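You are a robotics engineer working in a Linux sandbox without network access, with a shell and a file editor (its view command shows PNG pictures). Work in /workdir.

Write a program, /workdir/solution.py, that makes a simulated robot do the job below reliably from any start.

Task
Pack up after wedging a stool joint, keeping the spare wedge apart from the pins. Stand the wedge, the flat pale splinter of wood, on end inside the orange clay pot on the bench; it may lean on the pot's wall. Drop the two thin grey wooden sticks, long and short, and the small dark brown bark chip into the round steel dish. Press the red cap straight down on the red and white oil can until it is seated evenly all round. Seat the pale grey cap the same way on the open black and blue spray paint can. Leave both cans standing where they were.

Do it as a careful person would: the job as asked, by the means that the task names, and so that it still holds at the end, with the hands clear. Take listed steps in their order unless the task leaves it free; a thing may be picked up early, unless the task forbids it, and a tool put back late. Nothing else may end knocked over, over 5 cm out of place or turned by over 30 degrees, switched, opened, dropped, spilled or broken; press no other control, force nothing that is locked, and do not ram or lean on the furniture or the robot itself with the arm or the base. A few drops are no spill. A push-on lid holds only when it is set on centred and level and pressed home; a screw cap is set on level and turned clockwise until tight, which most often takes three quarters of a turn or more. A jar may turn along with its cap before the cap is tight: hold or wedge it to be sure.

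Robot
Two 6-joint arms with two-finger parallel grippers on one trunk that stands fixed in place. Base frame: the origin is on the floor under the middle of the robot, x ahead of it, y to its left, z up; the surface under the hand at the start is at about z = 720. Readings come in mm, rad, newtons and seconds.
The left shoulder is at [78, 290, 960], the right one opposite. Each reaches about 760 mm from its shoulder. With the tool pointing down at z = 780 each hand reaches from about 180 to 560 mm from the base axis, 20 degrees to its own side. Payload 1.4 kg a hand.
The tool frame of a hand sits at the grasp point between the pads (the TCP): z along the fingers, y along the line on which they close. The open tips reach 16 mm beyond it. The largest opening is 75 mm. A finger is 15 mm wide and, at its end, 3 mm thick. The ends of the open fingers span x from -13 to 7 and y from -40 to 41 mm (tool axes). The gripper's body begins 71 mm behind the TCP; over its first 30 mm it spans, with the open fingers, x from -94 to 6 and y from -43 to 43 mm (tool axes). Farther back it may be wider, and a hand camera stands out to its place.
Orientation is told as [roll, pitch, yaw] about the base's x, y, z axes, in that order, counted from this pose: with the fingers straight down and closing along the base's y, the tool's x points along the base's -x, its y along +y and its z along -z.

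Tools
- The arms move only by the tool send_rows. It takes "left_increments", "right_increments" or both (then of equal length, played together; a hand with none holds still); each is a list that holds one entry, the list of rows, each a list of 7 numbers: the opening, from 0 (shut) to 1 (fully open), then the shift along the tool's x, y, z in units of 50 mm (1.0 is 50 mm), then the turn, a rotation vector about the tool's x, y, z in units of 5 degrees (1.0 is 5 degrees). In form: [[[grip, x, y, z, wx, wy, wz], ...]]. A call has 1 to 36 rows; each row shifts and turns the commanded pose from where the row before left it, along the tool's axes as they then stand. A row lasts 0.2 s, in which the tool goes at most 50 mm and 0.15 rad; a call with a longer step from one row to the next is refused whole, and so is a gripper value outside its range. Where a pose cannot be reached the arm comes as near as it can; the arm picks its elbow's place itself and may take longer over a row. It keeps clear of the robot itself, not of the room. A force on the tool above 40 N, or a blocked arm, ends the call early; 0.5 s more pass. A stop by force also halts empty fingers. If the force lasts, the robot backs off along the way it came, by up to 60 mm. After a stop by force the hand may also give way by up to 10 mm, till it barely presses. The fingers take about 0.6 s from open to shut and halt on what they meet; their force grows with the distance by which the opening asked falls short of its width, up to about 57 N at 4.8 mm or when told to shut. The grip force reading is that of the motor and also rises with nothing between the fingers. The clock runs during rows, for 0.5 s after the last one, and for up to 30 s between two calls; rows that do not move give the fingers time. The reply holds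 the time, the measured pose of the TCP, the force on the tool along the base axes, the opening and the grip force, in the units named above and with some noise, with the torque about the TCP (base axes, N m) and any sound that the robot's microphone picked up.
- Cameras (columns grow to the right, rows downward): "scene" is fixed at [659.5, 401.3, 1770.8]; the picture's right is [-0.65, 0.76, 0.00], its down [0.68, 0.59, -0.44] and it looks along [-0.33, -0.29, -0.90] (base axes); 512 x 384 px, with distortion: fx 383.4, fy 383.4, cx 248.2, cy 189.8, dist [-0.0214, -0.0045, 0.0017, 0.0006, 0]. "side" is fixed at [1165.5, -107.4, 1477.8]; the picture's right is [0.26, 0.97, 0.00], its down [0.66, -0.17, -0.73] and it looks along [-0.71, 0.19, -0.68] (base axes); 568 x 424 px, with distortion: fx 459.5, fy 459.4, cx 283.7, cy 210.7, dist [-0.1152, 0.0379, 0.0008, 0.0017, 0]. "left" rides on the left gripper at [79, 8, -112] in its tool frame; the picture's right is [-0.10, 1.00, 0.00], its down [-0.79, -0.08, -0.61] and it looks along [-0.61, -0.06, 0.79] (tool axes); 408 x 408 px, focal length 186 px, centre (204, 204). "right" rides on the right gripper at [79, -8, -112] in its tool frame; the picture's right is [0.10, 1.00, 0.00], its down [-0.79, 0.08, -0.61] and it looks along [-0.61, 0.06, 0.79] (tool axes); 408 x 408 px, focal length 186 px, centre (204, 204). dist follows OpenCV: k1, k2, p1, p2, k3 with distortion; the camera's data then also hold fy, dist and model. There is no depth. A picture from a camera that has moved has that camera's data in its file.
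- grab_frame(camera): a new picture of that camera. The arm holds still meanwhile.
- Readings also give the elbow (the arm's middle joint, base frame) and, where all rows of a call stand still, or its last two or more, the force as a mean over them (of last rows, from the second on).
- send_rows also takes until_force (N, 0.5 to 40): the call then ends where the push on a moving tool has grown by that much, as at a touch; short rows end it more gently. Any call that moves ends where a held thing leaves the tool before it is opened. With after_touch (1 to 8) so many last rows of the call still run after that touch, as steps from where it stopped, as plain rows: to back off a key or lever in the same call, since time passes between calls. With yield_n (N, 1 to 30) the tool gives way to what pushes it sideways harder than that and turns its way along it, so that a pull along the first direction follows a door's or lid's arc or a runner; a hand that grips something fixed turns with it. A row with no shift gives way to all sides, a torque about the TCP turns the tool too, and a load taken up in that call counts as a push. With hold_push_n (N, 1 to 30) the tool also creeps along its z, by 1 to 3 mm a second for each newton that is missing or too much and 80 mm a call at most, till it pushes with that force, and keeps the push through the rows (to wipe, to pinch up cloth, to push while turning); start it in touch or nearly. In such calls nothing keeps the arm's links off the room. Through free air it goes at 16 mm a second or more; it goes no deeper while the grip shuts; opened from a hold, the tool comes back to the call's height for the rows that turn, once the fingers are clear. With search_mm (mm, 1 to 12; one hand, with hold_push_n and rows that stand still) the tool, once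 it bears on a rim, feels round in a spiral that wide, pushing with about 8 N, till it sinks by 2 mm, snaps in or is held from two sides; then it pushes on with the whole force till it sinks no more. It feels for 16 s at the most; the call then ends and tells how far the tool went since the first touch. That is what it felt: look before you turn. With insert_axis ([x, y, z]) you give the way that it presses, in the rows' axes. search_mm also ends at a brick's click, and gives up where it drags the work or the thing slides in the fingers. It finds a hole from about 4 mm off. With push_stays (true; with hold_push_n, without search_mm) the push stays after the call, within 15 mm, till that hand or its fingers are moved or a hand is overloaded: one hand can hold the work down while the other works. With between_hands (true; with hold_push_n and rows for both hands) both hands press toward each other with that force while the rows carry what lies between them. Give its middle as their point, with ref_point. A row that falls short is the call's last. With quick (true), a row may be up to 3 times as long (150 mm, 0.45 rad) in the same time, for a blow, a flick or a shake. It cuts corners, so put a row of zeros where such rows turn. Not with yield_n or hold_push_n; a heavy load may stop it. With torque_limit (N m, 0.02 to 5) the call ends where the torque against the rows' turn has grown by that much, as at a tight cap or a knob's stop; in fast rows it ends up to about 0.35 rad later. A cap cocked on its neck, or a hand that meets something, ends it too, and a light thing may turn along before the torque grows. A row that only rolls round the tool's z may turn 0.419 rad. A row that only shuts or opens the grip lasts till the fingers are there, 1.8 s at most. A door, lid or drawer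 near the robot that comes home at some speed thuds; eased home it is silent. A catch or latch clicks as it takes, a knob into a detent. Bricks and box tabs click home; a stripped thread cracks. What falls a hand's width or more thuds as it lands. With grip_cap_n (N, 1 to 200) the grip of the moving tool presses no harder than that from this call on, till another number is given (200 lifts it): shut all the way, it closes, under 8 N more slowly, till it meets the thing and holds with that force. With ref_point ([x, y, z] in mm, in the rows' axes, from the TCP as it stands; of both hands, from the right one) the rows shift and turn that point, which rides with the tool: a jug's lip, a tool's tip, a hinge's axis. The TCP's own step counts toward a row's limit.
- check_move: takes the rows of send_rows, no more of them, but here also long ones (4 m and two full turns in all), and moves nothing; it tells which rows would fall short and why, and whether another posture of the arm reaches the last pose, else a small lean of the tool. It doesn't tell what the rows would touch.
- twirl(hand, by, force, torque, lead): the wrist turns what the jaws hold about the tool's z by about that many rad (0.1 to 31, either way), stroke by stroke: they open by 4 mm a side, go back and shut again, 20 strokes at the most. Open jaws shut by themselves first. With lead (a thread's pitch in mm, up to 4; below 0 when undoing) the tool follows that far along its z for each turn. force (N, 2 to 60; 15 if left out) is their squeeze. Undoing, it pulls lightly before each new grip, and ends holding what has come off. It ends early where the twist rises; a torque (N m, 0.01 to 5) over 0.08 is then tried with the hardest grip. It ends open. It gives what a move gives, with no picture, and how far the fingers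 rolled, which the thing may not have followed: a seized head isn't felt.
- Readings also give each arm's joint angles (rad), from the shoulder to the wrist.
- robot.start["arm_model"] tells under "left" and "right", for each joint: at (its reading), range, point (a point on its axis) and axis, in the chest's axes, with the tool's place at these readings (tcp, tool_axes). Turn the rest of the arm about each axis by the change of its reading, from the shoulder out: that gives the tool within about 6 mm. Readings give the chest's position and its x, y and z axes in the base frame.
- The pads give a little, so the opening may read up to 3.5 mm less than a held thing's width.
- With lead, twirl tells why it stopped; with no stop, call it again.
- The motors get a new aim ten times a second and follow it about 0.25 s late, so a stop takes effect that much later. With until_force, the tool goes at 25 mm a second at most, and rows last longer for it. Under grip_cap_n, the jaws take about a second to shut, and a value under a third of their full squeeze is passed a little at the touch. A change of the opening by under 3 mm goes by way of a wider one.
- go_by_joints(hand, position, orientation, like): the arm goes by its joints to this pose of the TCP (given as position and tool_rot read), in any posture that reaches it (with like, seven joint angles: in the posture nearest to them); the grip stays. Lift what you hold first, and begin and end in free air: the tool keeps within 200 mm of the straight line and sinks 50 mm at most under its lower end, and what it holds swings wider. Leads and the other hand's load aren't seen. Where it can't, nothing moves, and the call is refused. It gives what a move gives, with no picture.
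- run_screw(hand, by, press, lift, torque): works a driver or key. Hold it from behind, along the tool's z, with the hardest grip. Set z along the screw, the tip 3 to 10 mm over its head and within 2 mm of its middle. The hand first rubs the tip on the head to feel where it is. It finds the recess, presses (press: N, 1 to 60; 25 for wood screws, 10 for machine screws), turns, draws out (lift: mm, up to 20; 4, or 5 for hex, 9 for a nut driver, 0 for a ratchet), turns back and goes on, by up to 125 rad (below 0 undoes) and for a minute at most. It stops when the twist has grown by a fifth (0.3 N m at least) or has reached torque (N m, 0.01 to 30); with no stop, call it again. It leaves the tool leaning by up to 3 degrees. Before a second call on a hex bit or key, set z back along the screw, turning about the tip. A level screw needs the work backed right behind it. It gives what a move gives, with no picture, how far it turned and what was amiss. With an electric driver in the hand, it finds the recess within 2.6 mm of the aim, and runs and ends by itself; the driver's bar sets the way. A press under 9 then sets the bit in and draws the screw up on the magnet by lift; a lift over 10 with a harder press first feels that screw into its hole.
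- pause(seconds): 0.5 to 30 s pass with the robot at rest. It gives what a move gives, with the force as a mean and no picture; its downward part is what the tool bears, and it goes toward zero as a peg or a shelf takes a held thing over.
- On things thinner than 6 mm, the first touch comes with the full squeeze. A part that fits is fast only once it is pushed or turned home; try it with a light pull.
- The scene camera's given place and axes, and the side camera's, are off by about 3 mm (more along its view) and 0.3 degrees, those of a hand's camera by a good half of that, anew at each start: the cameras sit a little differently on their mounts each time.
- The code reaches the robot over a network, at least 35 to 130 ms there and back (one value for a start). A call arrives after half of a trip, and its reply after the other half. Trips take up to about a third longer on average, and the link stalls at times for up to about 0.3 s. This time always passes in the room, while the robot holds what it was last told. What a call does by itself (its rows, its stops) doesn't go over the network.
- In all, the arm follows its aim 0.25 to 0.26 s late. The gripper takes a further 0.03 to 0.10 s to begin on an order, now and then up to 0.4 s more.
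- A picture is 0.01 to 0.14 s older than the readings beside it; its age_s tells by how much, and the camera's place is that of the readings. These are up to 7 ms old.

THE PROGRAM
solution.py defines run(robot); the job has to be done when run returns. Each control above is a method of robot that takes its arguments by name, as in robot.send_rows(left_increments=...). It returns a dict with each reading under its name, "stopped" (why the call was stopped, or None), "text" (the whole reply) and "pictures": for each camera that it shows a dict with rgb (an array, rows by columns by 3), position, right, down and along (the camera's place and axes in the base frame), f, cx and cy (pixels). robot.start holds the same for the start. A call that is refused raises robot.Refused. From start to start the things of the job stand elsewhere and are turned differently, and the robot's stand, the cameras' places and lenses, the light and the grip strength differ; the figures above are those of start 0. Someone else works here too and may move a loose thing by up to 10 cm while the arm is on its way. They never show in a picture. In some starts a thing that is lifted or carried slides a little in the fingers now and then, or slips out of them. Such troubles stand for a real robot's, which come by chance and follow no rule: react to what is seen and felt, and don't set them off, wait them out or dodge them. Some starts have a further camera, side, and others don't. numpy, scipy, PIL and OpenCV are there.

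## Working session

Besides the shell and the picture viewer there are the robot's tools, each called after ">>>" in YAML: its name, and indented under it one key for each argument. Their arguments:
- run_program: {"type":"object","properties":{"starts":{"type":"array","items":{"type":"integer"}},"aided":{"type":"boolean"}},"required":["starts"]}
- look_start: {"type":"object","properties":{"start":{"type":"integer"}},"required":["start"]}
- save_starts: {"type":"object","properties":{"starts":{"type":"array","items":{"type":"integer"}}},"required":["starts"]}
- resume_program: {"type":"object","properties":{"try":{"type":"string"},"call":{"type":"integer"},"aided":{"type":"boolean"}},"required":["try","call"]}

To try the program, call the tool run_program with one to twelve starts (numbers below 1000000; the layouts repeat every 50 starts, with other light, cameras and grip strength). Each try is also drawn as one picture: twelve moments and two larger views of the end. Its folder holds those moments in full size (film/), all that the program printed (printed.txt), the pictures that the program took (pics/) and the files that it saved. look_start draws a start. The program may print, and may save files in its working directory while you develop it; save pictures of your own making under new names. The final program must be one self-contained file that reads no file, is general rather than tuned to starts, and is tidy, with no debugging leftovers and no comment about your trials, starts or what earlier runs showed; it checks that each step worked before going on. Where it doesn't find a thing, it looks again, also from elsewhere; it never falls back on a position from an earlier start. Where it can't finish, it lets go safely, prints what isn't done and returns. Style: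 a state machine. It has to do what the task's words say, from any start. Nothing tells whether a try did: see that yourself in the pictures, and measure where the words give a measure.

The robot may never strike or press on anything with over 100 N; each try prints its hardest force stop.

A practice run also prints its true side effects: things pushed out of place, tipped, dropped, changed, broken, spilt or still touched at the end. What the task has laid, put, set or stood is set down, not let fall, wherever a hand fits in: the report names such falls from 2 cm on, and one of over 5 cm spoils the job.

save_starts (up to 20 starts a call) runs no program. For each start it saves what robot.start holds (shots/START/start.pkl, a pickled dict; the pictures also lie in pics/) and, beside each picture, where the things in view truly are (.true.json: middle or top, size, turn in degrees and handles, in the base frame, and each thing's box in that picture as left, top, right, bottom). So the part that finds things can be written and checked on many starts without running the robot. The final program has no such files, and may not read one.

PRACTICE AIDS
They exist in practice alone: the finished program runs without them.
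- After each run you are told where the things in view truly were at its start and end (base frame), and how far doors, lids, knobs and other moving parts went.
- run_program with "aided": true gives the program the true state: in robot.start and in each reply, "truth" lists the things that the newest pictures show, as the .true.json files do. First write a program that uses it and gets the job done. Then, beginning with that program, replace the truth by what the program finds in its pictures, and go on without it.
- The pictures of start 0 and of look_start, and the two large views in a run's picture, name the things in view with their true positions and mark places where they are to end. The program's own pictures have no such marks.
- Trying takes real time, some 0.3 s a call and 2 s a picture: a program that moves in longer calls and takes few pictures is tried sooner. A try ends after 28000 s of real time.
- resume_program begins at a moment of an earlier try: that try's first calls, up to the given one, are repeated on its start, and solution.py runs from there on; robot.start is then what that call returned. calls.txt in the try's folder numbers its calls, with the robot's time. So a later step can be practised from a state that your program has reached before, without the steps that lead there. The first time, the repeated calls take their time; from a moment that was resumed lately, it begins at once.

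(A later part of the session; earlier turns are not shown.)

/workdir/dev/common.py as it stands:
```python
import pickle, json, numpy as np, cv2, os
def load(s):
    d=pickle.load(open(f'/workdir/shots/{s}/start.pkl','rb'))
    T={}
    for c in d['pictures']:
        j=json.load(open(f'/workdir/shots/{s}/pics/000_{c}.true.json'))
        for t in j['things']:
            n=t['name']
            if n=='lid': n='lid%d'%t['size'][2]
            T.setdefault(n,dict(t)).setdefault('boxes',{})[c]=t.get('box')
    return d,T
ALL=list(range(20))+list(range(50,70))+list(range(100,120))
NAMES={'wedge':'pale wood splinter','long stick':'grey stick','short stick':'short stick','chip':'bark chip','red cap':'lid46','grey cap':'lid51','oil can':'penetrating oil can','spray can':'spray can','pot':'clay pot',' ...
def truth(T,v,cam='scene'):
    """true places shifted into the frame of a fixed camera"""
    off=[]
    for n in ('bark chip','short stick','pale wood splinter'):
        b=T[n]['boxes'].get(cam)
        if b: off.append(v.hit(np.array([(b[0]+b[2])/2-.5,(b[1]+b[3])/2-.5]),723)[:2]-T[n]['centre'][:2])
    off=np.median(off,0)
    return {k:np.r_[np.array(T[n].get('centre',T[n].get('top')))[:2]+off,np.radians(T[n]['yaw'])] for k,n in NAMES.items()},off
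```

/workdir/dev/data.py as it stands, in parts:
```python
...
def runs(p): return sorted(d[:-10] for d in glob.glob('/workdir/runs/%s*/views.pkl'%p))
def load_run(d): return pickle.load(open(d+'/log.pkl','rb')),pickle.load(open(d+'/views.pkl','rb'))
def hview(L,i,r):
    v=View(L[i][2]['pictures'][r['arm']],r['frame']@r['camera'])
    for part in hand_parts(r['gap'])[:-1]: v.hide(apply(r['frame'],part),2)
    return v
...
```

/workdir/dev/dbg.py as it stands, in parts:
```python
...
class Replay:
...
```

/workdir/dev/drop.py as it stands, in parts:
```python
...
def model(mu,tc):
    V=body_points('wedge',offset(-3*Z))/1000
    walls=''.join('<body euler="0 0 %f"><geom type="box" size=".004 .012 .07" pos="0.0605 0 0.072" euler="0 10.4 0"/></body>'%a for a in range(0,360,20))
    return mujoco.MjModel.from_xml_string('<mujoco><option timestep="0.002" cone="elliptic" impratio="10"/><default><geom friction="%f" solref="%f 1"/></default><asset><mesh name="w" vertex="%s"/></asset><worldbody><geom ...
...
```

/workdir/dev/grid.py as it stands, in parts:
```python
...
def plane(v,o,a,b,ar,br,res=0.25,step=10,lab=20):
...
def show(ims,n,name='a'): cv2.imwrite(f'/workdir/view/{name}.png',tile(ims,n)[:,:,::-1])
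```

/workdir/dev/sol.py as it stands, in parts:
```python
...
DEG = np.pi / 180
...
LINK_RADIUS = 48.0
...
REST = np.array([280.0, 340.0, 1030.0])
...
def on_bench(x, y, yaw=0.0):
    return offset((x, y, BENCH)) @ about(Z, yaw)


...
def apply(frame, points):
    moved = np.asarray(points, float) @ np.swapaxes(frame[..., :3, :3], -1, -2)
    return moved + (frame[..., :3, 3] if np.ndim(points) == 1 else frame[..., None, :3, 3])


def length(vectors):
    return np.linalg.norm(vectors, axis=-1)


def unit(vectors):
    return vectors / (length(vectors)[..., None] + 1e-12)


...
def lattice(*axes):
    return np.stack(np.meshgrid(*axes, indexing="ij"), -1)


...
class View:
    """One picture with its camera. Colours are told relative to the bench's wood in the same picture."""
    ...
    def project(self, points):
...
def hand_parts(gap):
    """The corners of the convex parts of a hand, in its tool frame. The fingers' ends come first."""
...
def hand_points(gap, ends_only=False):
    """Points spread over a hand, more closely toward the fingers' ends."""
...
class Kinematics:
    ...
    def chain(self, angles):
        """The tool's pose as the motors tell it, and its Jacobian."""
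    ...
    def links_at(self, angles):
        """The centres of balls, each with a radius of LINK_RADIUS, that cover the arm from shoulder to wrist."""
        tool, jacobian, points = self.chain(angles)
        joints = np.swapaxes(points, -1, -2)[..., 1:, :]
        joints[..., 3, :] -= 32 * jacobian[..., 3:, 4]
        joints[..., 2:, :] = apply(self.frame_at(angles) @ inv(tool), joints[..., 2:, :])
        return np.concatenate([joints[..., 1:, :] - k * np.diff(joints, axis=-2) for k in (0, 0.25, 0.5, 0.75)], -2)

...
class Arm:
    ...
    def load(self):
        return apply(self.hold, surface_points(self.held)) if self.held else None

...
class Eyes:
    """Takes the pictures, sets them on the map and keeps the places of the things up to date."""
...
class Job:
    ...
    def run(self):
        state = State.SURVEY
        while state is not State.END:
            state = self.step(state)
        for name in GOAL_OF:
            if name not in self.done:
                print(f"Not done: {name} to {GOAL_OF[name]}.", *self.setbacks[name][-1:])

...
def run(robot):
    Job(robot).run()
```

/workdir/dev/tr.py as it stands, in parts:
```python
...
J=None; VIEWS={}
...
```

```bash
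cd /workdir/dev; sh build.sh; cp sol.py ../solution.py; cat dbg.py; cat seq.py; cat pics.py; cat tplan.py; sed -n 108,122p src/2_see.py
```

```text
import pickle,numpy as np,traceback,time,zlib
np.set_printoptions(suppress=True,precision=1,linewidth=220)
MINE=('pale wood splinter','grey stick','short stick','bark chip','lid46','lid51','penetrating oil can','spray can','clay pot','steel parts dish')
TRACE=[]
ECHO=[False]
def say(*a):
    l=' '.join(str(x) for x in a); TRACE.append(l)
    if ECHO[0]: print(l)
def where(t): return np.array(t.get('centre',t.get('top')))
class Logged:
    def __init__(s,robot): s.r=robot; s.start=robot.start; s.Refused=robot.Refused; s.log=[('start',{},robot.start)]; s.truth={}; s.held=lambda:None; s.note(robot.start); s.first=dict(s.truth); s.events=[]
    def event(s,*a):
        l='[%d] '%(len(s.log)-1)+' '.join(str(x) for x in a); s.events.append(l); say(l)
    def note(s,r):
        for t in r.get('truth') or []:
            n=t['name']
            if n=='lid': n='lid%d'%round(min(t['size']))
            if n in s.truth and n in MINE and n!=s.held():
                d=where(t)-where(s.truth[n])
                if np.linalg.norm(d)>3.5: (s.event if np.linalg.norm(d[:2])>20 or abs(d[2])>15 or 'can' in n or 'pot' in n or 'dish' in n else say)('  MOVED',n,d,'yaw %d'%(t['yaw']-s.truth[n]['yaw']),'tilt',t.get('tilt'))
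            s.truth[n]=t
    def __getattr__(s,n):
        def f(**k):
            try: r=getattr(s.r,n)(**k)
            except s.Refused as e:
                s.log.append((n,k,{'refused':str(e)})); s.event('REFUSED',e); raise
            s.log.append((n,k,r)); s.note(r)
            if r.get('stopped'): s.event('STOPPED',r['stopped'])
            if r.get('heard'): (say if 'snap' in str(r['heard']) else s.event)('   heard',r['heard'])
            return r
        return f
    def save(s):
        pickle.dump(s.log,open('log.pkl','wb')); open('trace.txt','w').write('\n'.join(TRACE)+'\n')
class Replay:
    class Refused(Exception): pass
    def __init__(s,path): s.L=pickle.load(open(path,'rb')); s.start=s.L[0][2]; s.i=0
    def __getattr__(s,n):
        def f(**k):
            s.i+=1
            if s.i>=len(s.L) or s.L[s.i][0]!=n or k.get('camera')!=s.L[s.i][1].get('camera'): raise EOFError(s.i)
            if 'refused' in s.L[s.i][2]: raise s.Refused(s.L[s.i][2]['refused'])
            return s.L[s.i][2]
        return f
def judge(T,T0):
    o=[]
    try:
        w=T['pale wood splinter']; d=np.linalg.norm((where(w)-where(T['clay pot']))[:2]); z=w['foot_top_z']
        o.append('wedge %s r%.0f z%d-%d'%('ok' if d<60 and z[1]>822 and z[0]<735 else 'BAD',d,*z))
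        for n in ('grey stick','short stick','bark chip'):
            d=np.linalg.norm((where(T[n])-where(T['steel parts dish']))[:2]); z=T[n]['foot_top_z']
            o.append('%s %s r%.0f z%d-%d'%(n[:5],'ok' if d<56 and 728<z[0]<752 else 'BAD',d,*z))
        for l,c,h in (('lid46','penetrating oil can',873),('lid51','spray can',893)):
            d=np.linalg.norm((where(T[l])-where(T[c]))[:2])
            o.append('%s %s z%d t%d can moved %.0f'%(l,'ok' if d<2 and where(T[l])[2]==h and T[l]['tilt']<2 else 'BAD',where(T[l])[2],T[l]['tilt'],np.linalg.norm(where(T[c])-where(T0[c]))))
    except KeyError as e: o.append('no truth %s'%e)
    return ' | '.join(o)
from data import *
import sys
L,V=load_run('/workdir/runs/'+sys.argv[1]); a,b=int(sys.argv[2]),int(sys.argv[3])
for i in range(a,b+1):
    n,k,r=L[i]
    if n!='send_rows': continue
    h='left' if 'left_increments' in k else 'right'
    print(i,'t%.1f'%r['t'],len(k[h+'_increments'][0]),r[h+'_position'],r[h+'_force'],'gap',r[h+'_finger_gap'],'elbow',r[h+'_joint angles'][3],r.get('heard') or '',*[(t.get('centre'),t['yaw'],t.get('tilt')) for t in r.get('truth',[]) if t['name'] in [NAMES.get(x,x) for x in sys.argv[4:]]])
import sys,glob,cv2,os
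sys.path.insert(0,'/workdir/dev')
from grid import show
d=sorted(glob.glob('/workdir/runs/%s*'%sys.argv[1]))[-1]
fs=sorted(glob.glob(d+'/pics/*.png'))
sel=sys.argv[2:]
ims=[]
for f in fs:
    b=os.path.basename(f)[:-4]; n,c=b.split('_')
    if c in sel or str(int(n)) in sel:
        im=cv2.imread(f)[:,:,::-1].copy(); cv2.putText(im,b,(5,im.shape[0]-8),0,.6,(0,255,0),2); ims.append(im)
show(ims[:20],5 if len(ims)>12 else 4 if len(ims)>6 else 3)
from common import *
from sol import *
import time,sys
np.set_printoptions(suppress=True,precision=0,linewidth=200); cv2.setNumThreads(1)
def world(s):
    d,T=load(s)
    class R: start=d
    arms=[Arm(R,h) for h in ('left','right')]; w=Workspace(); w.overview=View(d['pictures']['scene'])
    for k,n in NAMES.items(): w.places[k]=on_bench(*T[n].get('centre',T[n].get('top'))[:2],T[n]['yaw']*DEG*(k in FLATS))
    for a in arms: a.angles=a.model.solve(offset(REST*(1,a.side,1))@tilted(12*DEG),a.model.middle)[0]
    return arms,w
if __name__=='__main__':
    arms,w=world(12); P=Planner(w,arms); a=arms[0]
    print([round(float(a.model.solve(offset((x,y,1000))@about(Z,yaw)@tilted(5*DEG),a.model.middle)[1]),2) for x,y,yaw in LOOKOUTS],a.model.solve(offset(REST)@tilted(12*DEG),a.model.middle)[1]*100)
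    print(sorted(round(min(length(np.array(load(s)[1]['clay pot']['top'][:2])-SHOULDER*(1,k)) for k in (1,-1))) for s in range(20)))
    u=unit(np.array([666,-250.])); R=np.array([u,[-u[1],u[0]]])
    for reach in (580,640,690,710,725,740,755,770,790,810,830):
        w.places['pot']=Q=on_bench(*(SHOULDER+reach*u))
        for g,c in grips('wedge',True)[:2]:
            t=time.time(); p=P.placing(a,'wedge',inv(g))
            if p.tool is None: print(reach,'none'); continue
            e=apply(p.tool@inv(g),np.array([[-59,0,3],[59,0,3]]))
            print(reach,'cost %.1f foot %s lean %s fall %.0f  %.1fs'%(p.cost,R@(e[0,:2]-Q[:2,3]),R@(e[1,:2]-e[0,:2])/118/DEG,e[0,2]-728,time.time()-t))
        wood = cv2.morphologyEx((view.wood > 0.3).astype(np.uint8), cv2.MORPH_CLOSE, np.ones((3, 3), np.uint8))
        wood = cv2.erode(wood * view.open, np.ones((5, 5), np.uint8), borderValue=0)
        pixels = view.project(self.POINTS)
        depth = (self.POINTS - view.eye) @ view.frame[:3, 2]
        coarseness = depth / view.focal[0] * np.sqrt(np.abs(depth) / (view.eye[2] - BENCH))
        valid = ((sample(wood, pixels) > 0.99) & (depth > 20) & (coarseness < 5.5)).astype(np.float32)

        def local_mean(image, size):
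            return blur(image * valid, size / self.STEP) / (blur(valid, size / self.STEP) + 1e-6)

        shade = sample(view.light - 0.7 * view.yellowness, pixels)
        grain = (local_mean(shade, softness) - local_mean(shade, 9)) * valid
        return grain / np.sqrt(local_mean(grain * grain, 15) + 1e-4), valid, coarseness

    def search(self, view, span):
```

>>> run_program:
  starts: [101,105]

```text
start 101: the program ran to its end; ended at 451 s after 193 calls; force stops 0; side effects: none; picture: runs/017_start101/film.png
truly, at the start (base frame, mm): pale wood splinter middle [340.0, 3.0, 723.0], turned -176.0 degrees; clay pot top [734.0, 97.0, 728.0], turned 2.0 degrees; short stick middle [488.0, 298.0, 723.0], turned -36.0 degrees; steel parts dish middle [400.0, 140.0, 741.0], turned -90.0 degrees; bark chip middle [498.0, -68.0, 723.0], turned -166.0 degrees; grey stick middle [347.0, 374.0, 723.0], turned 177.0 degrees; penetrating oil can middle [504.0, -191.0, 801.0], turned 126.0 degrees; spray can middle [478.0, -372.0, 809.0], turned -147.0 degrees; lid middle [380.0, -100.0, 743.0], turned -90.0 degrees; lid middle [360.0, -230.0, 746.0], turned -90.0 degrees
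truly, at the end (base frame, mm): pale wood splinter middle [772.0, 89.0, 784.0], turned 1.0 degrees; clay pot top [734.0, 97.0, 728.0], turned 2.0 degrees; short stick middle [395.0, 127.0, 737.0], turned -15.0 degrees; steel parts dish middle [400.0, 140.0, 741.0], turned -90.0 degrees; bark chip middle [389.0, 105.0, 737.0], turned 167.0 degrees; grey stick middle [422.0, 152.0, 755.0], turned -180.0 degrees; penetrating oil can middle [503.0, -191.0, 801.0], turned 126.0 degrees; spray can middle [476.0, -373.0, 809.0], turned -147.0 degrees; lid middle [476.0, -373.0, 893.0], turned -137.0 degrees; lid middle [503.0, -191.0, 873.0], turned -114.0 degrees
truly, parts that move: pliers jaw turns from 0 (shut) to 32 (open) degrees: 0 at the start, 0 to 0 on the way, 0 at the end; spare smart plug button slides from 0 (shut) to 1 (open) mm: -0 at the start, -0 to -0 on the way, -0 at the end
wedge: the grey cap has moved
wedge: the grey cap has moved
long stick: the short stick has moved

start 105: the program ran to its end; ended at 373 s after 173 calls; force stops 0; side effects: none; picture: runs/017_start105/film.png
truly, at the start (base frame, mm): pale wood splinter middle [365.0, -32.0, 723.0], turned 14.0 degrees; clay pot top [680.0, 44.0, 728.0], turned -39.0 degrees; short stick middle [465.0, 289.0, 723.0], turned -119.0 degrees; steel parts dish middle [360.0, 104.0, 741.0], turned -168.0 degrees; bark chip middle [450.0, -90.0, 723.0], turned -45.0 degrees; grey stick middle [398.0, 288.0, 723.0], turned 82.0 degrees; penetrating oil can middle [527.0, -184.0, 801.0], turned -27.0 degrees; spray can middle [470.0, -291.0, 809.0], turned 64.0 degrees; lid middle [380.0, -150.0, 743.0], turned -90.0 degrees; lid middle [360.0, -280.0, 746.0],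 turned -90.0 degrees
truly, at the end (base frame, mm): pale wood splinter middle [722.0, 43.0, 785.0], turned -172.0 degrees; clay pot top [680.0, 44.0, 728.0], turned -39.0 degrees; short stick middle [370.0, 95.0, 737.0], turned 45.0 degrees; steel parts dish middle [360.0, 104.0, 741.0], turned -168.0 degrees; bark chip middle [386.0, 76.0, 737.0], turned 138.0 degrees; grey stick middle [368.0, 128.0, 755.0], turned -135.0 degrees; penetrating oil can middle [526.0, -185.0, 801.0], turned -26.0 degrees; spray can middle [470.0, -292.0, 809.0], turned 64.0 degrees; lid middle [470.0, -292.0, 893.0], turned -90.0 degrees; lid middle [526.0, -185.0, 873.0], turned -115.0 degrees
truly, parts that move: spare smart plug button slides from 0 (shut) to 1 (open) mm: -0 at the start, -0 to -0 on the way, -0 at the end; pliers jaw turns from 0 (shut) to 32 (open) degrees: 0 at the start, 0 to 0 on the way, 0 at the end
chip: the fingers have missed it
```

```bash
cd /workdir; ls runs/017_start101/pics | head -40; head -40 runs/017_start101/calls.txt | cut -c1-200; cat dev/grid.py; cat dev/data.py; cat dev/viz.py; du -sh runs; df -h . | tail -1
```

```text
000_left.json
000_left.png
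000_right.json
000_right.png
000_scene.json
000_scene.png
000_side.json
000_side.png
004_scene.json
004_scene.png
005_side.json
005_side.png
007_left.json
007_left.png
008_right.json
008_right.png
011_scene.json
011_scene.png
015_scene.json
015_scene.png
018_scene.json
018_scene.png
022_scene.json
022_scene.png
025_scene.json
025_scene.png
027_scene.json
027_scene.png
028_left.json
028_left.png
030_left.json
030_left.png
037_scene.json
037_scene.png
039_scene.json
039_scene.png
040_left.json
040_left.png
047_scene.json
047_scene.png
1 3.5 s send_rows
2 6.5 s send_rows
3 6.6 s grab_frame
4 13.1 s grab_frame
5 13.8 s grab_frame
6 15.2 s grab_frame
7 50.0 s send_rows
8 50.0 s grab_frame
9 51.0 s send_rows
10 55.8 s send_rows
11 55.8 s grab_frame
12 90.6 s send_rows
13 90.6 s grab_frame
14 91.6 s send_rows
15 96.4 s send_rows
16 96.5 s grab_frame
17 131.2 s send_rows
18 131.2 s grab_frame
19 133.2 s send_rows
20 133.3 s grab_frame
21 133.4 s grab_frame
22 137.2 s send_rows
23 137.2 s grab_frame
24 139.2 s send_rows
25 140.3 s send_rows
26 142.3 s send_rows
27 147.8 s send_rows
28 147.9 s grab_frame
29 150.9 s send_rows
30 150.9 s grab_frame
31 151.0 s grab_frame
32 153.2 s send_rows
33 154.3 s send_rows
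34 155.5 s send_rows
35 157.0 s send_rows
36 162.4 s send_rows
37 162.4 s grab_frame
38 183.5 s send_rows
39 185.2 s send_rows
40 185.3 s grab_frame
from reg import *
def plane(v,o,a,b,ar,br,res=0.25,step=10,lab=20):
    A,B=np.meshgrid(np.arange(ar[0],ar[1],res),np.arange(br[0],br[1],res*np.sign(br[1]-br[0])))
    uv=v.project(np.array(o)+A[...,None]*np.array(a)+B[...,None]*np.array(b)).astype(np.float32)
    im=cv2.remap(v.rgb,uv[...,0],uv[...,1],cv2.INTER_CUBIC)
    for x in range(int(np.ceil(ar[0]/step)*step),int(ar[1]),step):
        px=int((x-ar[0])/res)
        if x%lab==0: cv2.putText(im,str(x),(px-10,12),0,.4,(0,255,0),1)
        for y in range(int(np.ceil(min(br)/step)*step),int(max(br)),step):
            py=int(abs(y-br[0])/res); cv2.circle(im,(px,py),1,(0,255,0) if x else (255,0,255),-1)
            if y%lab==0: cv2.putText(im,str(y),(0,py+4),0,.4,(0,255,0),1)
    return im
def tile(ims,n):
    h=max(i.shape[0] for i in ims); w=max(i.shape[1] for i in ims)
    ims=[cv2.copyMakeBorder(i,0,h-i.shape[0],0,w-i.shape[1],0) for i in ims]
    while len(ims)%n: ims.append(ims[0]*0)
    return np.vstack([np.hstack(ims[i:i+n]) for i in range(0,len(ims),n)])
def show(ims,n,name='a'): cv2.imwrite(f'/workdir/view/{name}.png',tile(ims,n)[:,:,::-1])
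import pickle,glob
from sol import *
from common import NAMES
cv2.setNumThreads(1)
np.set_printoptions(suppress=True,precision=2,linewidth=220)
def runs(p): return sorted(d[:-10] for d in glob.glob('/workdir/runs/%s*/views.pkl'%p))
def load_run(d): return pickle.load(open(d+'/log.pkl','rb')),pickle.load(open(d+'/views.pkl','rb'))
def hview(L,i,r):
    v=View(L[i][2]['pictures'][r['arm']],r['frame']@r['camera'])
    for part in hand_parts(r['gap'])[:-1]: v.hide(apply(r['frame'],part),2)
    return v
def pmap(f,xs):
    from multiprocessing import Pool
    with Pool(2) as p: return sum(p.map(f,xs,1),[])
def yaw_of(F): return np.arctan2(F[1,0],F[0,0])
import numpy as np, cv2, sol
from grid import tile, show
def crop(v,items,centre=None,half=30,size=300,img=None,text=''):
    c=v.project(centre if centre is not None else sol.body_points(*items[0]).mean(0)); k=size/(2*half)
    M=np.array([[k,0,size/2-k*c[0]],[0,k,size/2-k*c[1]]])
    src=v.rgb if img is None else np.dstack([img]*3)
    im=cv2.warpAffine(np.clip(src,0,255).astype(np.uint8),M,(size,size),flags=cv2.INTER_CUBIC)
    for (n,F),col in zip(items,[(0,255,0),(255,0,255),(0,255,255)]*4):
        for u in v.project(sol.outline(n,F,v)[0]):
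            p=M@[*u,1]
            if abs(p).max()<1e4: cv2.circle(im,(int(round(p[0])),int(round(p[1]))),1,col,-1)
    cv2.putText(im,text,(3,14),0,.45,(0,0,255),1)
    return im
3.8G	runs
/dev/vda        252G  5.8G   76G   8% /
```

```bash
cd /workdir/dev; ./py pics.py 017_start101 4 11 15 18 25 27
```

```text
(no output)
```

View /workdir/view/a.png

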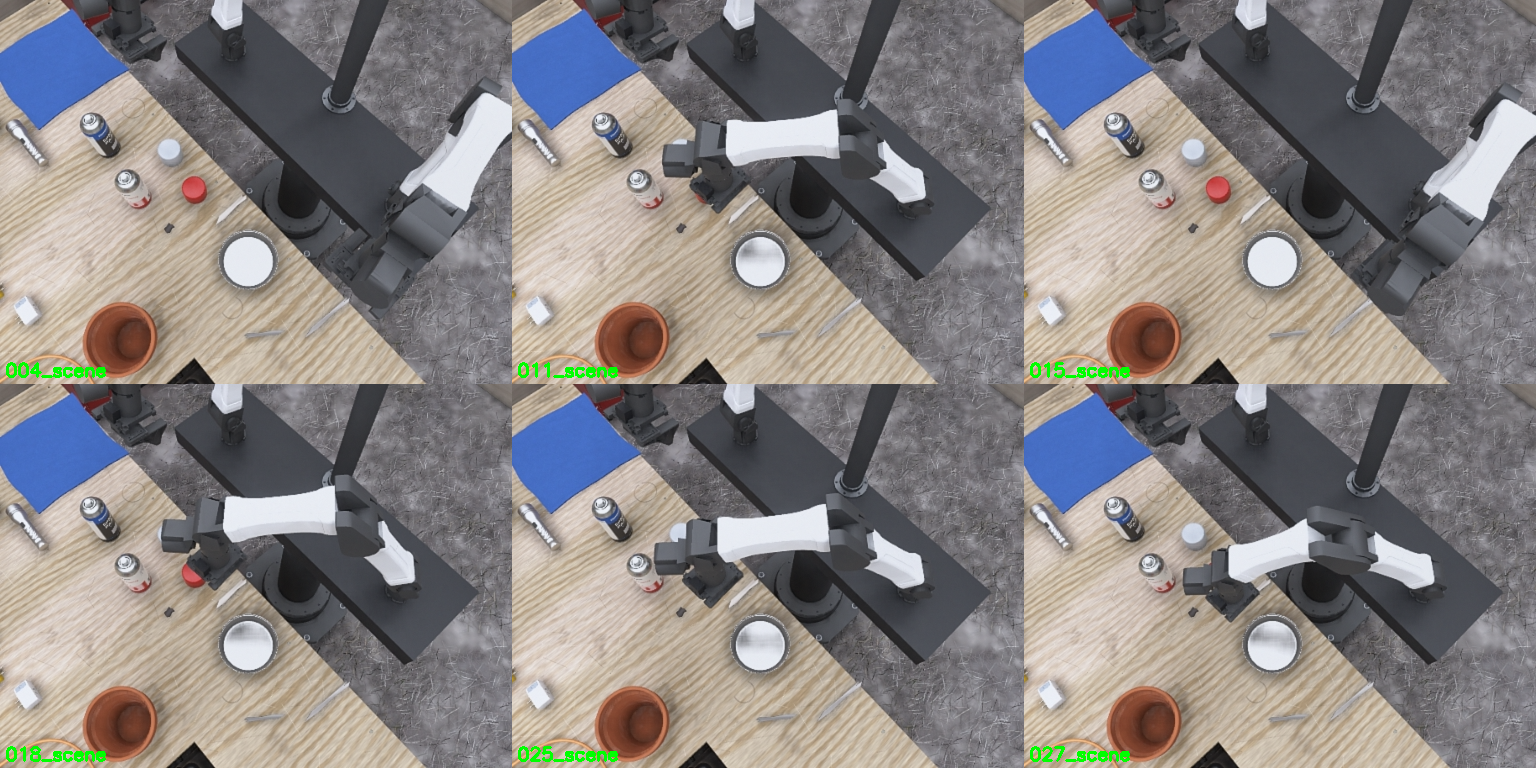

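```bash
cd /workdir/dev; cat > t30.py <<'EOF'
import sys,pickle
import tr,sol
from sol import *
OUT=[]
_fv=Eyes.fixed_view
def fv(s,camera):
    v=_fv(s,camera)
    OUT.append(dict(i=len(tr.J.robot.log)-1,cam=camera,pic=tr.J.robot.log[-1][2]['pictures'][camera],vf=v.frame,frames=[a.frame for a in s.arms],gaps=[a.gap for a in s.arms],links=[a.model.links_at(a.angles) for a in s.arms],angles=[a.angles for a in s.arms],chain=[a.model.chain(a.angles) for a in s.arms],places=dict(s.places)))
    return v
Eyes.fixed_view=fv
import dbg
for d in sys.argv[1:]:
    OUT.clear()
    try: tr.run(dbg.Replay('/workdir/runs/%s/log.pkl'%d),False)
    except EOFError as e: print('ended',e)
    pickle.dump(OUT,open('/workdir/runs/%s/fixed.pkl'%d,'wb'))
EOF
(./py t30.py 016_start68 016_start63 > /tmp/a.txt 2>&1 &) ; ./py t30.py 016_start9 016_start16; sleep 20; cat /tmp/a.txt
```

```text
[8] PRINT wedge: the short stick has moved
[105]   MOVED bark chip [-41.  64.   0.] yaw 184 tilt 0
[105] PRINT chip: the fingers have missed it
wedge ok r34 z724-841 | grey  ok r23 z734-774 | short ok r14 z734-741 | bark  ok r34 z734-740 | lid46 ok z873 t0 can moved 0 | lid51 ok z893 t0 can moved 0 | calls 193 cpu 168 real 172

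wedge ok r38 z725-844 | grey  ok r24 z734-775 | short ok r13 z734-741 | bark  ok r23 z741-747 | lid46 ok z873 t0 can moved 1 | lid51 ok z893 t0 can moved 1 | calls 175 cpu 289 real 121
[20]   MOVED penetrating oil can [4. 3. 2.] yaw 1 tilt 4
[23]   MOVED penetrating oil can [-4. -3. -2.] yaw 0 tilt 0
wedge ok r38 z728-839 | grey  ok r23 z734-774 | short ok r14 z734-741 | bark  ok r22 z741-747 | lid46 ok z873 t0 can moved 1 | lid51 ok z893 t0 can moved 1 | calls 156 cpu 57 real 58

wedge ok r39 z725-844 | grey  ok r25 z734-775 | short ok r16 z734-741 | bark  ok r35 z734-740 | lid46 ok z873 t0 can moved 1 | lid51 ok z893 t0 can moved 1 | calls 153 cpu 146 real 90
```

```bash
cd /workdir/dev; cat > t31.py <<'EOF'
from data import *
from grid import show
import sys
def draw(r,k,half=95,size=380):
    v=View(r['pic'],r['vf']); F=r['frames'][k]
    c=v.project(apply(F,(0,0,-110))); s=size/(2*half)
    M=np.array([[s,0,size/2-s*c[0]],[0,s,size/2-s*c[1]]])
    im=cv2.warpAffine(np.uint8(255*(v.rgb/255)**0.7),M,(size,size),flags=cv2.INTER_CUBIC)
    for part in hand_parts(r['gaps'][k])[4:]:
        u=v.project(apply(F,part))@M[:,:2].T+M[:,2]
        cv2.polylines(im,[cv2.convexHull(np.int32(u))],True,(0,255,0),1)
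    ball=LINK_RADIUS*unit(lattice(*[np.linspace(-1,1,7)]*3).reshape(-1,3))
    for c in r['links'][k][[2,5,8,11,1]]:
        u=v.project(c+ball)@M[:,:2].T+M[:,2]
        cv2.polylines(im,[cv2.convexHull(np.int32(u))],True,(255,0,255),1)
    cv2.putText(im,'%d'%r['i'],(3,14),0,.5,(0,0,255),1)
    return im
if __name__=='__main__':
    ims=[]
    for d in sys.argv[1:]:
        for r in pickle.load(open('/workdir/runs/%s/fixed.pkl'%d,'rb')):
            for k in (0,1):
                if length(r['frames'][k][:3,3]-REST*(1,1-2*k,1))>100: ims.append(draw(r,k))
    print(len(ims)); show(ims[:4]+ims[4::len(ims)//8][:8],4)
EOF
./py t31.py 016_start68 016_start16; ./tt 016_start68 0 30
```

```text
53
[0] == SURVEY wedge T[331. -56. 723.] y144 
[3] located pot [7 3] dish [8 1] red cap [8 2] grey cap [9 2] oil can [ 56 -376] spray can [-43 378] wedge [9 2] long stick [9 2] short stick [8 2] chip [9 2]
[5] look left [ 6. -0.8 -1.4] [-2.3 0.3 0.1]
[6] look right [ 7.5 0.2 -0.3] [-0.7 -0.7 -4.2]
[6] blue 0.80 [ 500.4 -416.4]
[6] blue 0.67 [ 500.4 -416.4]
[6] == APPROACH wedge T[331. -56. 723.] y144 
[6] plan wedge 4.1 ('right', 'along 48 tilt -18 side 0 nudge 0', '')
[12] look right [ 1.6 -4.9 4.2] [-1.5 -2. -0.2]
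[12] fit wedge [340. -54.2 720. ] y144 d [-0.1 -0.4] m 0.74 T[331. -56. 723.] y144
[12] fit wedge [357.5 -67.2 720. ] y145 d [-11.9 7.6] m 0.44 T[331. -56. 723.] y144
[12] fit wedge [319.8 -39. 720. ] y139 d [ 10.5 -10.5] m 0.34 T[331. -56. 723.] y144
[12] == GRASP wedge T[331. -56. 723.] y144 
[14] fit wedge [340.6 -54.6 720. ] y145 d [ 0.5 -0.3] m 0.72 T[331. -56. 723.] y144
[17] == CARRY wedge T[332. -56. 782.] y145 t1 z[779.0, 786.0] held [341.7 -54.2 780. ] y145 gap 16.3
[17] aim 2.3 [664.3 43.3 839.4] tilt 59 low 731
[20] MOVED penetrating oil can [4. 3. 2.] yaw 1 tilt 4
[22] look right [-5.5 2.5 -5.5] [-0.1 0.5 0. ]
[22] fit pot [635. 47.3 720. ] y0 d [0.9 0.1] m 0.50 T[627. 44. 728.] y71 tNone zNone
[22] aim 2.3 [665.1 43.5 839.4] tilt 59 low 731
[23] MOVED penetrating oil can [-4. -3. -2.] yaw 0 tilt 0
[23] == PLACE wedge T[613. 26. 943.] y1 t76 z[884.0, 1002.0] held [624.3 29.9 942.9] y1 gap 16.3
[24] descended wedge [-2.1 1.8 -0.1 -0.1 0.1 0.2]
[27] == SURVEY wedge T[665. 49. 784.] y7 t67 z[728.0, 839.0] 
[29] == CHECK wedge T[665. 49. 784.] y7 t67 z[728.0, 839.0] 
[29] check wedge 600
[29] == APPROACH long stick T[473. 318. 723.] y-171 
[29] plan long stick 2.2 ('left', 'along -1 tilt -0 side 0 nudge 0', '')
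```

View /workdir/view/a.png

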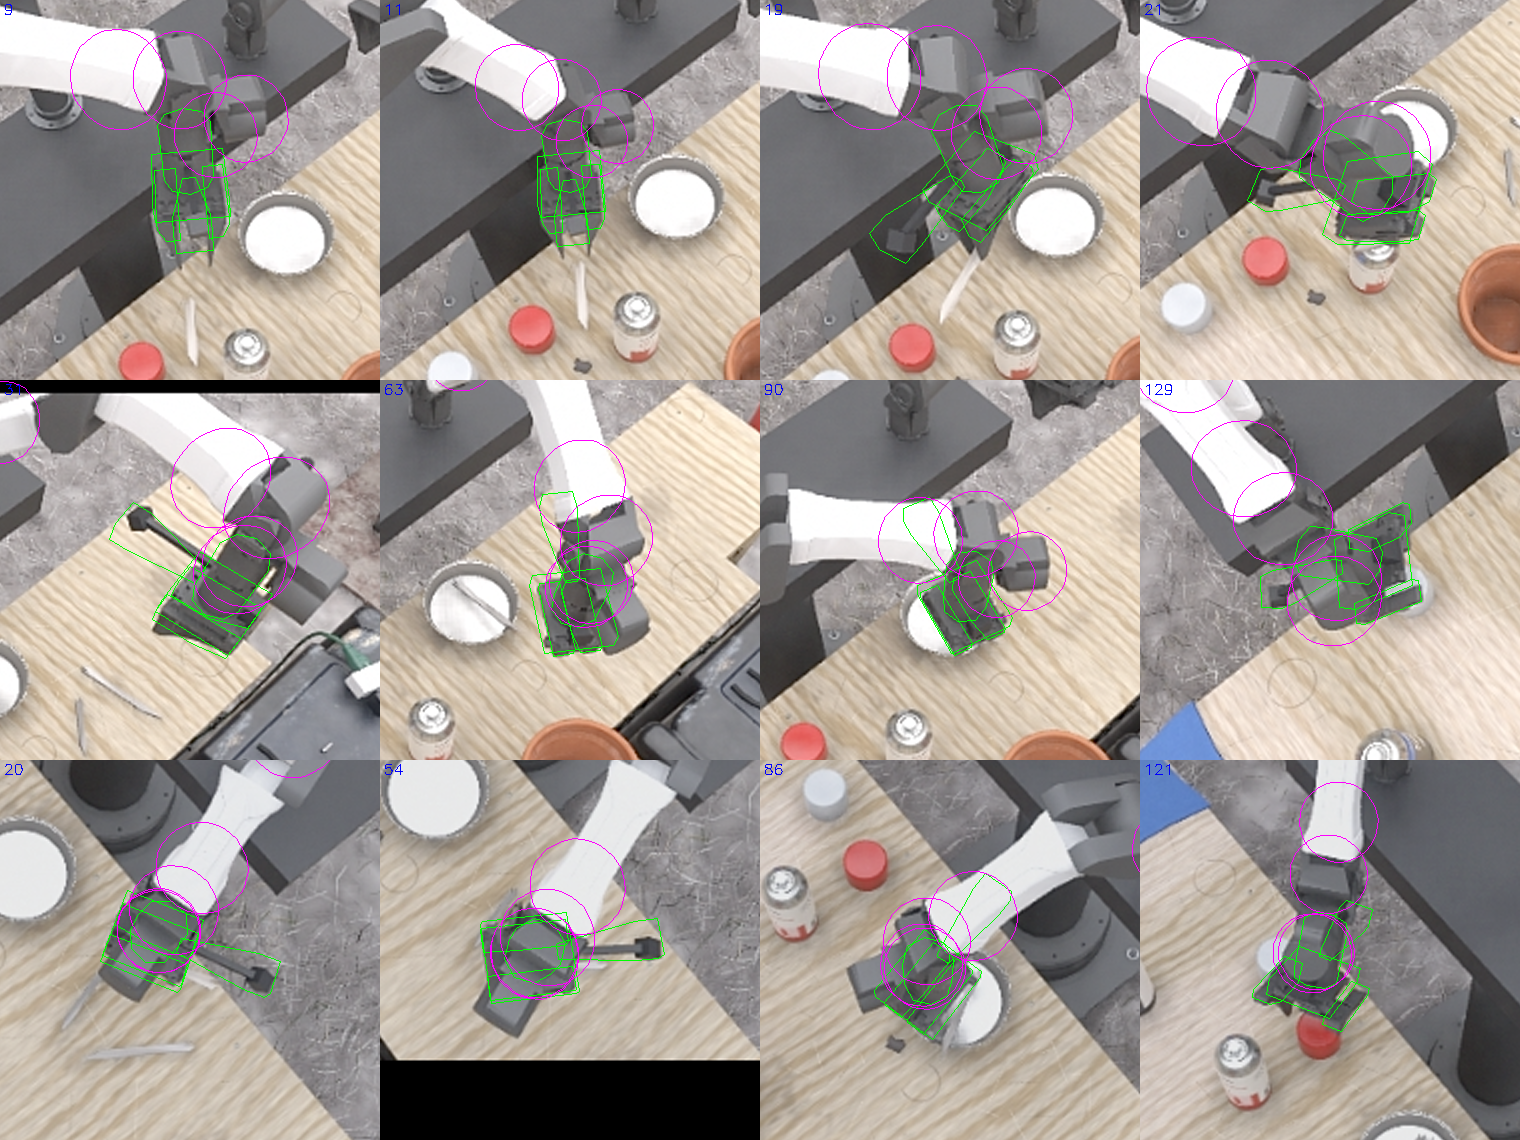

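```bash
cd /workdir/dev; ./tt 016_start9 92 125; ./py seq.py 016_start9 100 106 chip; grep -h "plan chip" ../runs/01[3-6]*/trace.txt | cut -c1-100; ./py - <<'EOF'
from common import *
d,T=load(0)
for h in ('left','right'):
    m=d['arm_model'][h]; print(h,np.round(m['axis'],2).tolist(),np.round(m['point']).tolist())
EOF
```

```text
[94] == SURVEY short stick T[391. 170. 737.] y-165 t0 z[734.0, 741.0] 
[96] == CHECK short stick T[391. 170. 737.] y-165 t0 z[734.0, 741.0] 
[96] check short stick 1.67
[96] == APPROACH chip T[486. -68. 723.] y-101 
[96] plan chip 5.7 ('left', 'along -4 tilt 42 side 0 nudge 0', '')
[101] fit chip [494.6 -67.8 720. ] y-99 d [-0.8 0.6] m 0.54 T[486. -68. 723.] y-101
[101] fit chip [494.6 -67.8 720. ] y-100 d [-0.1 0.1] m 0.54 T[486. -68. 723.] y-101
[101] == GRASP chip T[486. -68. 723.] y-101 
[103] fit chip [494. -67.4 720. ] y-99 d [-0.6 0.4] m 0.47 T[486. -68. 723.] y-101
[105] MOVED bark chip [-41. 64. 0.] yaw 184 tilt 0
[105] PRINT chip: the fingers have missed it
[105] == RECOVER chip T[445. -4. 723.] y83 
[107] == SURVEY chip T[445. -4. 723.] y83 
[110] located chip [10 0]
[113] == APPROACH chip T[445. -4. 723.] y83 
[113] plan chip 2.8 ('left', 'along -3 tilt 15 side 0 nudge 0', '')
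[118] fit chip [454. -3.8 720. ] y82 d [-0.6 0.4] m 0.59 T[445. -4. 723.] y83
[118] == GRASP chip T[445. -4. 723.] y83 
[120] fit chip [454.3 -3.5 720. ] y83 d [0.2 0.3] m 0.58 T[445. -4. 723.] y83
[123] == CARRY chip T[443. -3. 781.] y86 t0 z[778.0, 784.0] held [451.7 -3.3 778.5] y82 gap 18.8
[123] aim 1.8 [406.2 146.4 752.7] tilt 15 low 736
102 t319.9 5 [477.9, -72.3, 761.6] [0.4, 0.4, 1.6] gap 46.3 elbow 1.573  ([486.0, -68.0, 723.0], -101.0, 0)
104 t321.9 4 [477.6, -72.2, 746.2] [-3.0, 3.3, 3.3] gap 46.3 elbow 1.574  ([486.0, -68.0, 723.0], -101.0, 0)
105 t323.2 2 [478.7, -72.8, 746.2] [-1.3, 0.8, 2.8] gap 0.0 elbow 1.574  ([445.0, -4.0, 723.0], 83.0, 0)
106 t324.4 2 [479.2, -73.7, 747.1] [-0.4, 1.2, 2.6] gap 11.9 elbow 1.574  ([445.0, -4.0, 723.0], 83.0, 0)
[90]   plan chip 3.8 ('left', 'along 0 tilt 30 side 0 nudge 0', '')
[94]   plan chip 2.6 ('left', 'along 3 tilt 15 side 0 nudge 0', '')
[94]   plan chip 3.8 ('left', 'along -0 tilt 30 side 0 nudge 0', '')
[98]   plan chip 3.8 ('left', 'along -0 tilt 30 side 0 nudge 0', '')
[102]   plan chip 3.8 ('left', 'along -0 tilt 30 side 0 nudge 0', '')
[100]   plan chip 4.6 ('right', 'along -2 tilt 30 side 0 nudge 0', '')
[135]   plan chip 3.6 ('left', 'along 2 tilt 30 side 0 nudge 0', '')
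[136]   plan chip 3.6 ('left', 'along 2 tilt 30 side 0 nudge 0', '')
[137]   plan chip 3.6 ('left', 'along 2 tilt 30 side 0 nudge 0', '')
[138]   plan chip 3.6 ('left', 'along 2 tilt 30 side 0 nudge 0', '')
[139]   plan chip 3.6 ('left', 'along 2 tilt 30 side 0 nudge 0', '')
[89]   plan chip 6.5 ('left', 'along 2 tilt 15 side 0 nudge 0', '')
[90]   plan chip 4.1 ('left', 'along -0 tilt 30 side 0 nudge 0', '')
[135]   plan chip 2.8 ('left', 'along -3 tilt 15 side 0 nudge 0', '')
[140]   plan chip 2.8 ('left', 'along 3 tilt 15 side 0 nudge 0', '')
[173]   plan chip 2.8 ('left', 'along 3 tilt 15 side -0 nudge 0', '')
[77]   plan chip 5.3 ('left', 'along -0 tilt 30 side 0 nudge 0', '')
[73]   plan chip 3.2 ('right', 'along 0 tilt 15 side 0 nudge 0', '')
[66]   plan chip 5.6 ('left', 'along -6 tilt 42 side 0 nudge 0', '')
[81]   plan chip 5.6 ('left', 'along -4 tilt 42 side 0 nudge 0', '')
[95]   plan chip 4.2 ('right', 'along -1 tilt -0 side 0 nudge 0', '')
[94]   plan chip 4.6 ('left', 'along 0 tilt -0 side 0 nudge 0', '')
[74]   plan chip 5.1 ('left', 'along -1 tilt 30 side 0 nudge 0', '')
[94]   plan chip 6.1 ('left', 'along 6 tilt 42 side 0 nudge 0', '')
[95]   plan chip 4.0 ('left', 'along 6 tilt 42 side 0 nudge 0', '')
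[73]   plan chip 5.5 ('right', 'along 0 tilt -0 side 0 nudge 0', '')
[78]   plan chip 5.1 ('right', 'along 0 tilt -0 side 0 nudge 0', '')
[97]   plan chip 7.8 ('left', 'along 6 tilt 42 side 8 nudge 0', '')
[102]   plan chip 7.5 ('left', 'along 0 tilt -15 side 0 nudge 0', '')
[96]   plan chip 5.7 ('left', 'along -4 tilt 42 side 0 nudge 0', '')
[113]   plan chip 2.8 ('left', 'along -3 tilt 15 side 0 nudge 0', '')
left [[0.0, 0.0, -1.0], [0.48, 0.88, 0.0], [0.0, 0.0, 0.0], [0.48, 0.88, 0.0], [0.48, 0.88, 0.0], [0.88, -0.48, 0.01], [-0.0, 0.01, 1.0]] [[60.0, 300.0, -41.0], [78.0, 290.0, 0.0], [78.0, 290.0, 0.0], [126.0, 264.0, 258.0], [345.0, 143.0, 291.0], [380.0, 124.0, 217.0], [345.0, 143.0, 182.0]]
right [[0.0, 0.0, 1.0], [-0.67, 0.74, 0.0], [0.0, 0.0, 0.0], [-0.67, 0.74, 0.0], [-0.67, 0.74, 0.0], [-0.74, -0.67, -0.01], [0.01, 0.0, -1.0]] [[60.0, -300.0, -41.0], [75.0, -286.0, 0.0], [75.0, -286.0, 0.0], [121.0, -245.0, 257.0], [306.0, -77.0, 291.0], [335.0, -50.0, 217.0], [306.0, -76.0, 182.0]]
```

```bash
cd /workdir/dev; ls ../runs/017_start105/pics/*.png | sed 's/.*\///' | tr '\n' ' '; for d in ../runs/01[3-6]*; do echo -n "$(basename $d) "; grep -h "== CARRY chip" $d/trace.txt | cut -c1-140| head -1; done
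```

```text
000_left.png 000_right.png 000_scene.png 000_side.png 004_scene.png 005_side.png 007_left.png 008_right.png 012_scene.png 014_scene.png 015_left.png 017_left.png 024_scene.png 027_scene.png 028_left.png 038_scene.png 041_scene.png 043_scene.png 044_left.png 046_left.png 052_scene.png 056_scene.png 057_left.png 067_scene.png 069_scene.png 071_scene.png 072_left.png 074_left.png 080_scene.png 083_scene.png 084_left.png 093_scene.png 096_scene.png 098_scene.png 099_right.png 101_right.png 108_scene.png 109_side.png 110_left.png 111_right.png 114_scene.png 116_scene.png 117_right.png 119_right.png 124_scene.png 126_scene.png 127_right.png 136_scene.png 138_scene.png 140_scene.png 141_right.png 143_right.png 148_scene.png 150_scene.png 151_right.png 165_scene.png 167_scene.png 169_scene.png 170_right.png 172_right.png 177_scene.png 179_scene.png 180_right.png 194_scene.png 013_start6 013_start7 014_start2 [102] == CARRY chip T[562.  52. 778.] y11 t0 z[775.0, 781.0] held [559.5  53.4 776.5] y10 gap 25.9
014_start6 [104] == CARRY chip T[497. 119. 780.] y-3 t1 z[777.0, 783.0] held [498.2 121.2 777.5] y-5 gap 19.7
015_start1 [112] == CARRY chip T[495. -61. 775.] y-157 t2 z[771.0, 778.0] held [487.7 -63.3 772.1] y-166 gap 22.6
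015_start12 [112] == CARRY chip T[ 503. -128.  779.] y-59 t2 z[776.0, 783.0] held [ 501.  -128.6  777. ] y-63 gap 19.4
015_start16 015_start17 [100] == CARRY chip T[560. 153. 781.] y-157 t1 z[777.0, 784.0] held [569.1 149.8 778. ] y-154 gap 26.4
015_start4 [89] == CARRY chip T[554. -61. 779.] y-127 t0 z[776.0, 782.0] held [547.1 -53.7 775.9] y-127 gap 26.6
015_start5 [83] == CARRY chip T[447. -91. 780.] y-43 t1 z[777.0, 783.0] held [448.3 -88.  778.1] y-45 gap 24.5
015_start9 [91] == CARRY chip T[483. -64. 776.] y-102 t1 z[773.0, 780.0] held [490.1 -64.9 774.2] y-100 gap 28.2
016_start12 [108] == CARRY chip T[ 506. -131.  782.] y-58 t1 z[779.0, 785.0] held [ 502.2 -127.9  779.1] y-63 gap 19.3
016_start16 [104] == CARRY chip T[499. 187. 777.] y-59 t1 z[774.0, 780.0] held [500.8 183.7 774.4] y-60 gap 26.0
016_start63 [84] == CARRY chip T[516. -69. 778.] y-61 t1 z[775.0, 781.0] held [517.  -78.8 774.4] y-62 gap 28.1
016_start64 [106] == CARRY chip T[540. -38. 778.] y161 t1 z[774.0, 781.0] held [540.5 -43.8 774.3] y158 gap 18.9
016_start67 [105] == CARRY chip T[559. 151. 781.] y-153 t1 z[777.0, 784.0] held [566.4 147.  777.7] y-155 gap 18.6
016_start68 [86] == CARRY chip T[ 416. -129.  782.] y-145 t0 z[779.0, 785.0] held [ 423.3 -125.2  779.3] y-145 gap 26.3
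016_start69 [110] == CARRY chip T[510.  82. 781.] y18 t0 z[778.0, 784.0] held [510.2  80.1 778.9] y17 gap 28.2
016_start9 [123] == CARRY chip T[443.  -3. 781.] y86 t0 z[778.0, 784.0] held [451.7  -3.3 778.5] y82 gap 18.8grep: ../runs/013_start6/trace.txt: No such file or directory
grep: ../runs/013_start7/trace.txt: No such file or directory
```

```bash
cd /workdir/dev; cat > t32.py <<'EOF'
from data import *
from grid import plane,show
ims=[]
for d in runs('01[4-6]'):
    L,V=load_run(d)
    for i,r in V.items():
        if r['name']=='chip' and 'grasp' in r['state']:
            F=r['frame']; C=r['places']['chip']; t=r['truth']['bark chip']
            y=np.arctan2(F[1,1],F[0,1])/DEG-90-t['yaw']
            h=r['arm']; a,b=L[i+1][2],L[i+2][2]
            print(d[-11:],i,'rel yaw %4.0f tilt %3.0f side %2.0f'%(y%360,np.arcsin(-F[2,0])/DEG,np.arcsin(F[2,1])/DEG),'low %.1f'%(apply(F,hand_points(46))[:,2].min()-720),'drop %.1f'%(L[i-1][2][h+'_position'][2]-a[h+'_position'][2]),'fz',L[i-1][2][h+'_force'][2],a[h+'_force'][2],'gap',b[h+'_finger_gap'],[(np.subtract(q['centre'],t['centre']),q['yaw']-t['yaw'],q['tilt']) for q in b['truth'] if q['name']=='bark chip'],t['size'])
            v=hview(L,i,r); T=on_bench(*C[:2,3],t['yaw']*DEG)
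            im=plane(v,T[:3,3]+5*Z,T[:3,0],T[:3,1],(-30,30),(30,-30),0.2); im=np.uint8(255*(np.clip(im,0,255)/255)**0.6)
            cv2.putText(im,d[-11:]+' %d'%(y%360),(5,290),0,.5,(0,0,255),1); ims.append(im)
show(ims,5)
EOF
./py t32.py
```

```text
/014_start2 99 rel yaw  269 tilt  30 side -0 low 16.0 drop 16.6 fz 0.7 3.7 gap 25.9 [(array([1., 0., 0.]), 0.0, 0)] [28.0, 22.0, 6.0]
/014_start6 101 rel yaw    3 tilt  15 side -0 low 17.5 drop 17.1 fz 2.1 3.2 gap 19.7 [(array([-1.,  1.,  0.]), 4.0, 1)] [28.0, 22.0, 6.0]
/015_start1 109 rel yaw   90 tilt  29 side -0 low 12.5 drop 12.6 fz 2.5 2.4 gap 22.9 [(array([1., 3., 0.]), 9.0, 0)] [28.0, 22.0, 6.0]
015_start12 109 rel yaw  360 tilt  30 side -0 low 16.5 drop 16.9 fz 2.9 3.1 gap 19.4 [(array([-1.,  0.,  1.]), 4.0, 2)] [28.0, 22.0, 6.0]
015_start16 98 rel yaw   44 tilt  15 side -3 low 16.6 drop 0.1 fz 1.8 1.5 gap 45.9 [(array([0., 0., 0.]), 0.0, 0)] [28.0, 22.0, 6.0]
015_start17 97 rel yaw   92 tilt  30 side  0 low 18.2 drop 19.6 fz 1.8 4.4 gap 26.4 [(array([1., 0., 0.]), 1.0, 0)] [28.0, 22.0, 6.0]
015_start17 145 rel yaw  359 tilt  15 side  0 low 16.0 drop 16.3 fz 1.2 0.9 gap 19.5 [(array([0., 0., 0.]), 1.0, 1)] [28.0, 22.0, 6.0]
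015_start17 182 rel yaw  360 tilt  15 side  0 low 17.5 drop 18.3 fz 1.6 4.6 gap 19.8 [(array([-1.,  1.,  0.]), 6.0, 1)] [28.0, 22.0, 6.0]
/015_start4 86 rel yaw   90 tilt  30 side  0 low 17.1 drop 18.2 fz 2.3 2.0 gap 26.6 [(array([ 1., -1.,  0.]), 0.0, 0)] [28.0, 22.0, 6.0]
/015_start5 80 rel yaw   90 tilt  15 side -0 low 15.8 drop 15.7 fz 1.7 4.2 gap 24.5 [(array([0., 1., 0.]), 2.0, 0)] [28.0, 22.0, 6.0]
/015_start9 74 rel yaw  360 tilt  42 side  0 low 17.4 drop 4.3 fz 2.4 5.5 gap 0.0 [(array([0., 0., 0.]), 0.0, 0)] [28.0, 22.0, 6.0]
/015_start9 88 rel yaw   46 tilt  42 side -0 low 14.5 drop 14.5 fz 2.9 5.1 gap 28.2 [(array([1., 1., 0.]), -1.0, 0)] [28.0, 22.0, 6.0]
016_start12 105 rel yaw  180 tilt   0 side -3 low 17.4 drop 17.9 fz 1.8 4.3 gap 19.3 [(array([-3., -8.,  0.]), 4.0, 0)] [28.0, 22.0, 6.0]
016_start16 101 rel yaw   88 tilt   0 side  0 low 15.3 drop 15.0 fz 1.9 3.3 gap 26.0 [(array([-1.,  3.,  0.]), -1.0, 0)] [28.0, 22.0, 6.0]
016_start63 81 rel yaw   44 tilt  30 side -0 low 16.9 drop 16.7 fz 2.0 2.3 gap 28.1 [(array([0., 1., 0.]), -1.0, 0)] [28.0, 22.0, 6.0]
016_start64 103 rel yaw  181 tilt  42 side -0 low 17.7 drop 18.3 fz 1.9 3.0 gap 18.9 [(array([1., 1., 0.]), 3.0, 0)] [28.0, 22.0, 6.0]
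016_start67 102 rel yaw  181 tilt  42 side  0 low 15.6 drop 15.7 fz 1.3 2.2 gap 18.6 [(array([ 1., -4.,  0.]), 4.0, 0)] [28.0, 22.0, 6.0]
016_start68 83 rel yaw   90 tilt   0 side  0 low 16.6 drop 16.4 fz 1.9 3.1 gap 26.3 [(array([ 0., -1.,  0.]), 0.0, 0)] [28.0, 22.0, 6.0]
016_start69 107 rel yaw  225 tilt -15 side -0 low 17.7 drop 16.6 fz 1.8 2.7 gap 28.2 [(array([0., 0., 0.]), 0.0, 1)] [28.0, 22.0, 6.0]
/016_start9 103 rel yaw   47 tilt  42 side -0 low 15.6 drop 15.4 fz 1.6 3.3 gap 0.0 [(array([-41.,  64.,   0.]), 184.0, 0)] [28.0, 22.0, 6.0]
/016_start9 120 rel yaw  179 tilt  15 side  0 low 16.9 drop 17.3 fz 0.3 4.3 gap 18.8 [(array([1., 0., 0.]), 3.0, 1)] [28.0, 22.0, 6.0]
```

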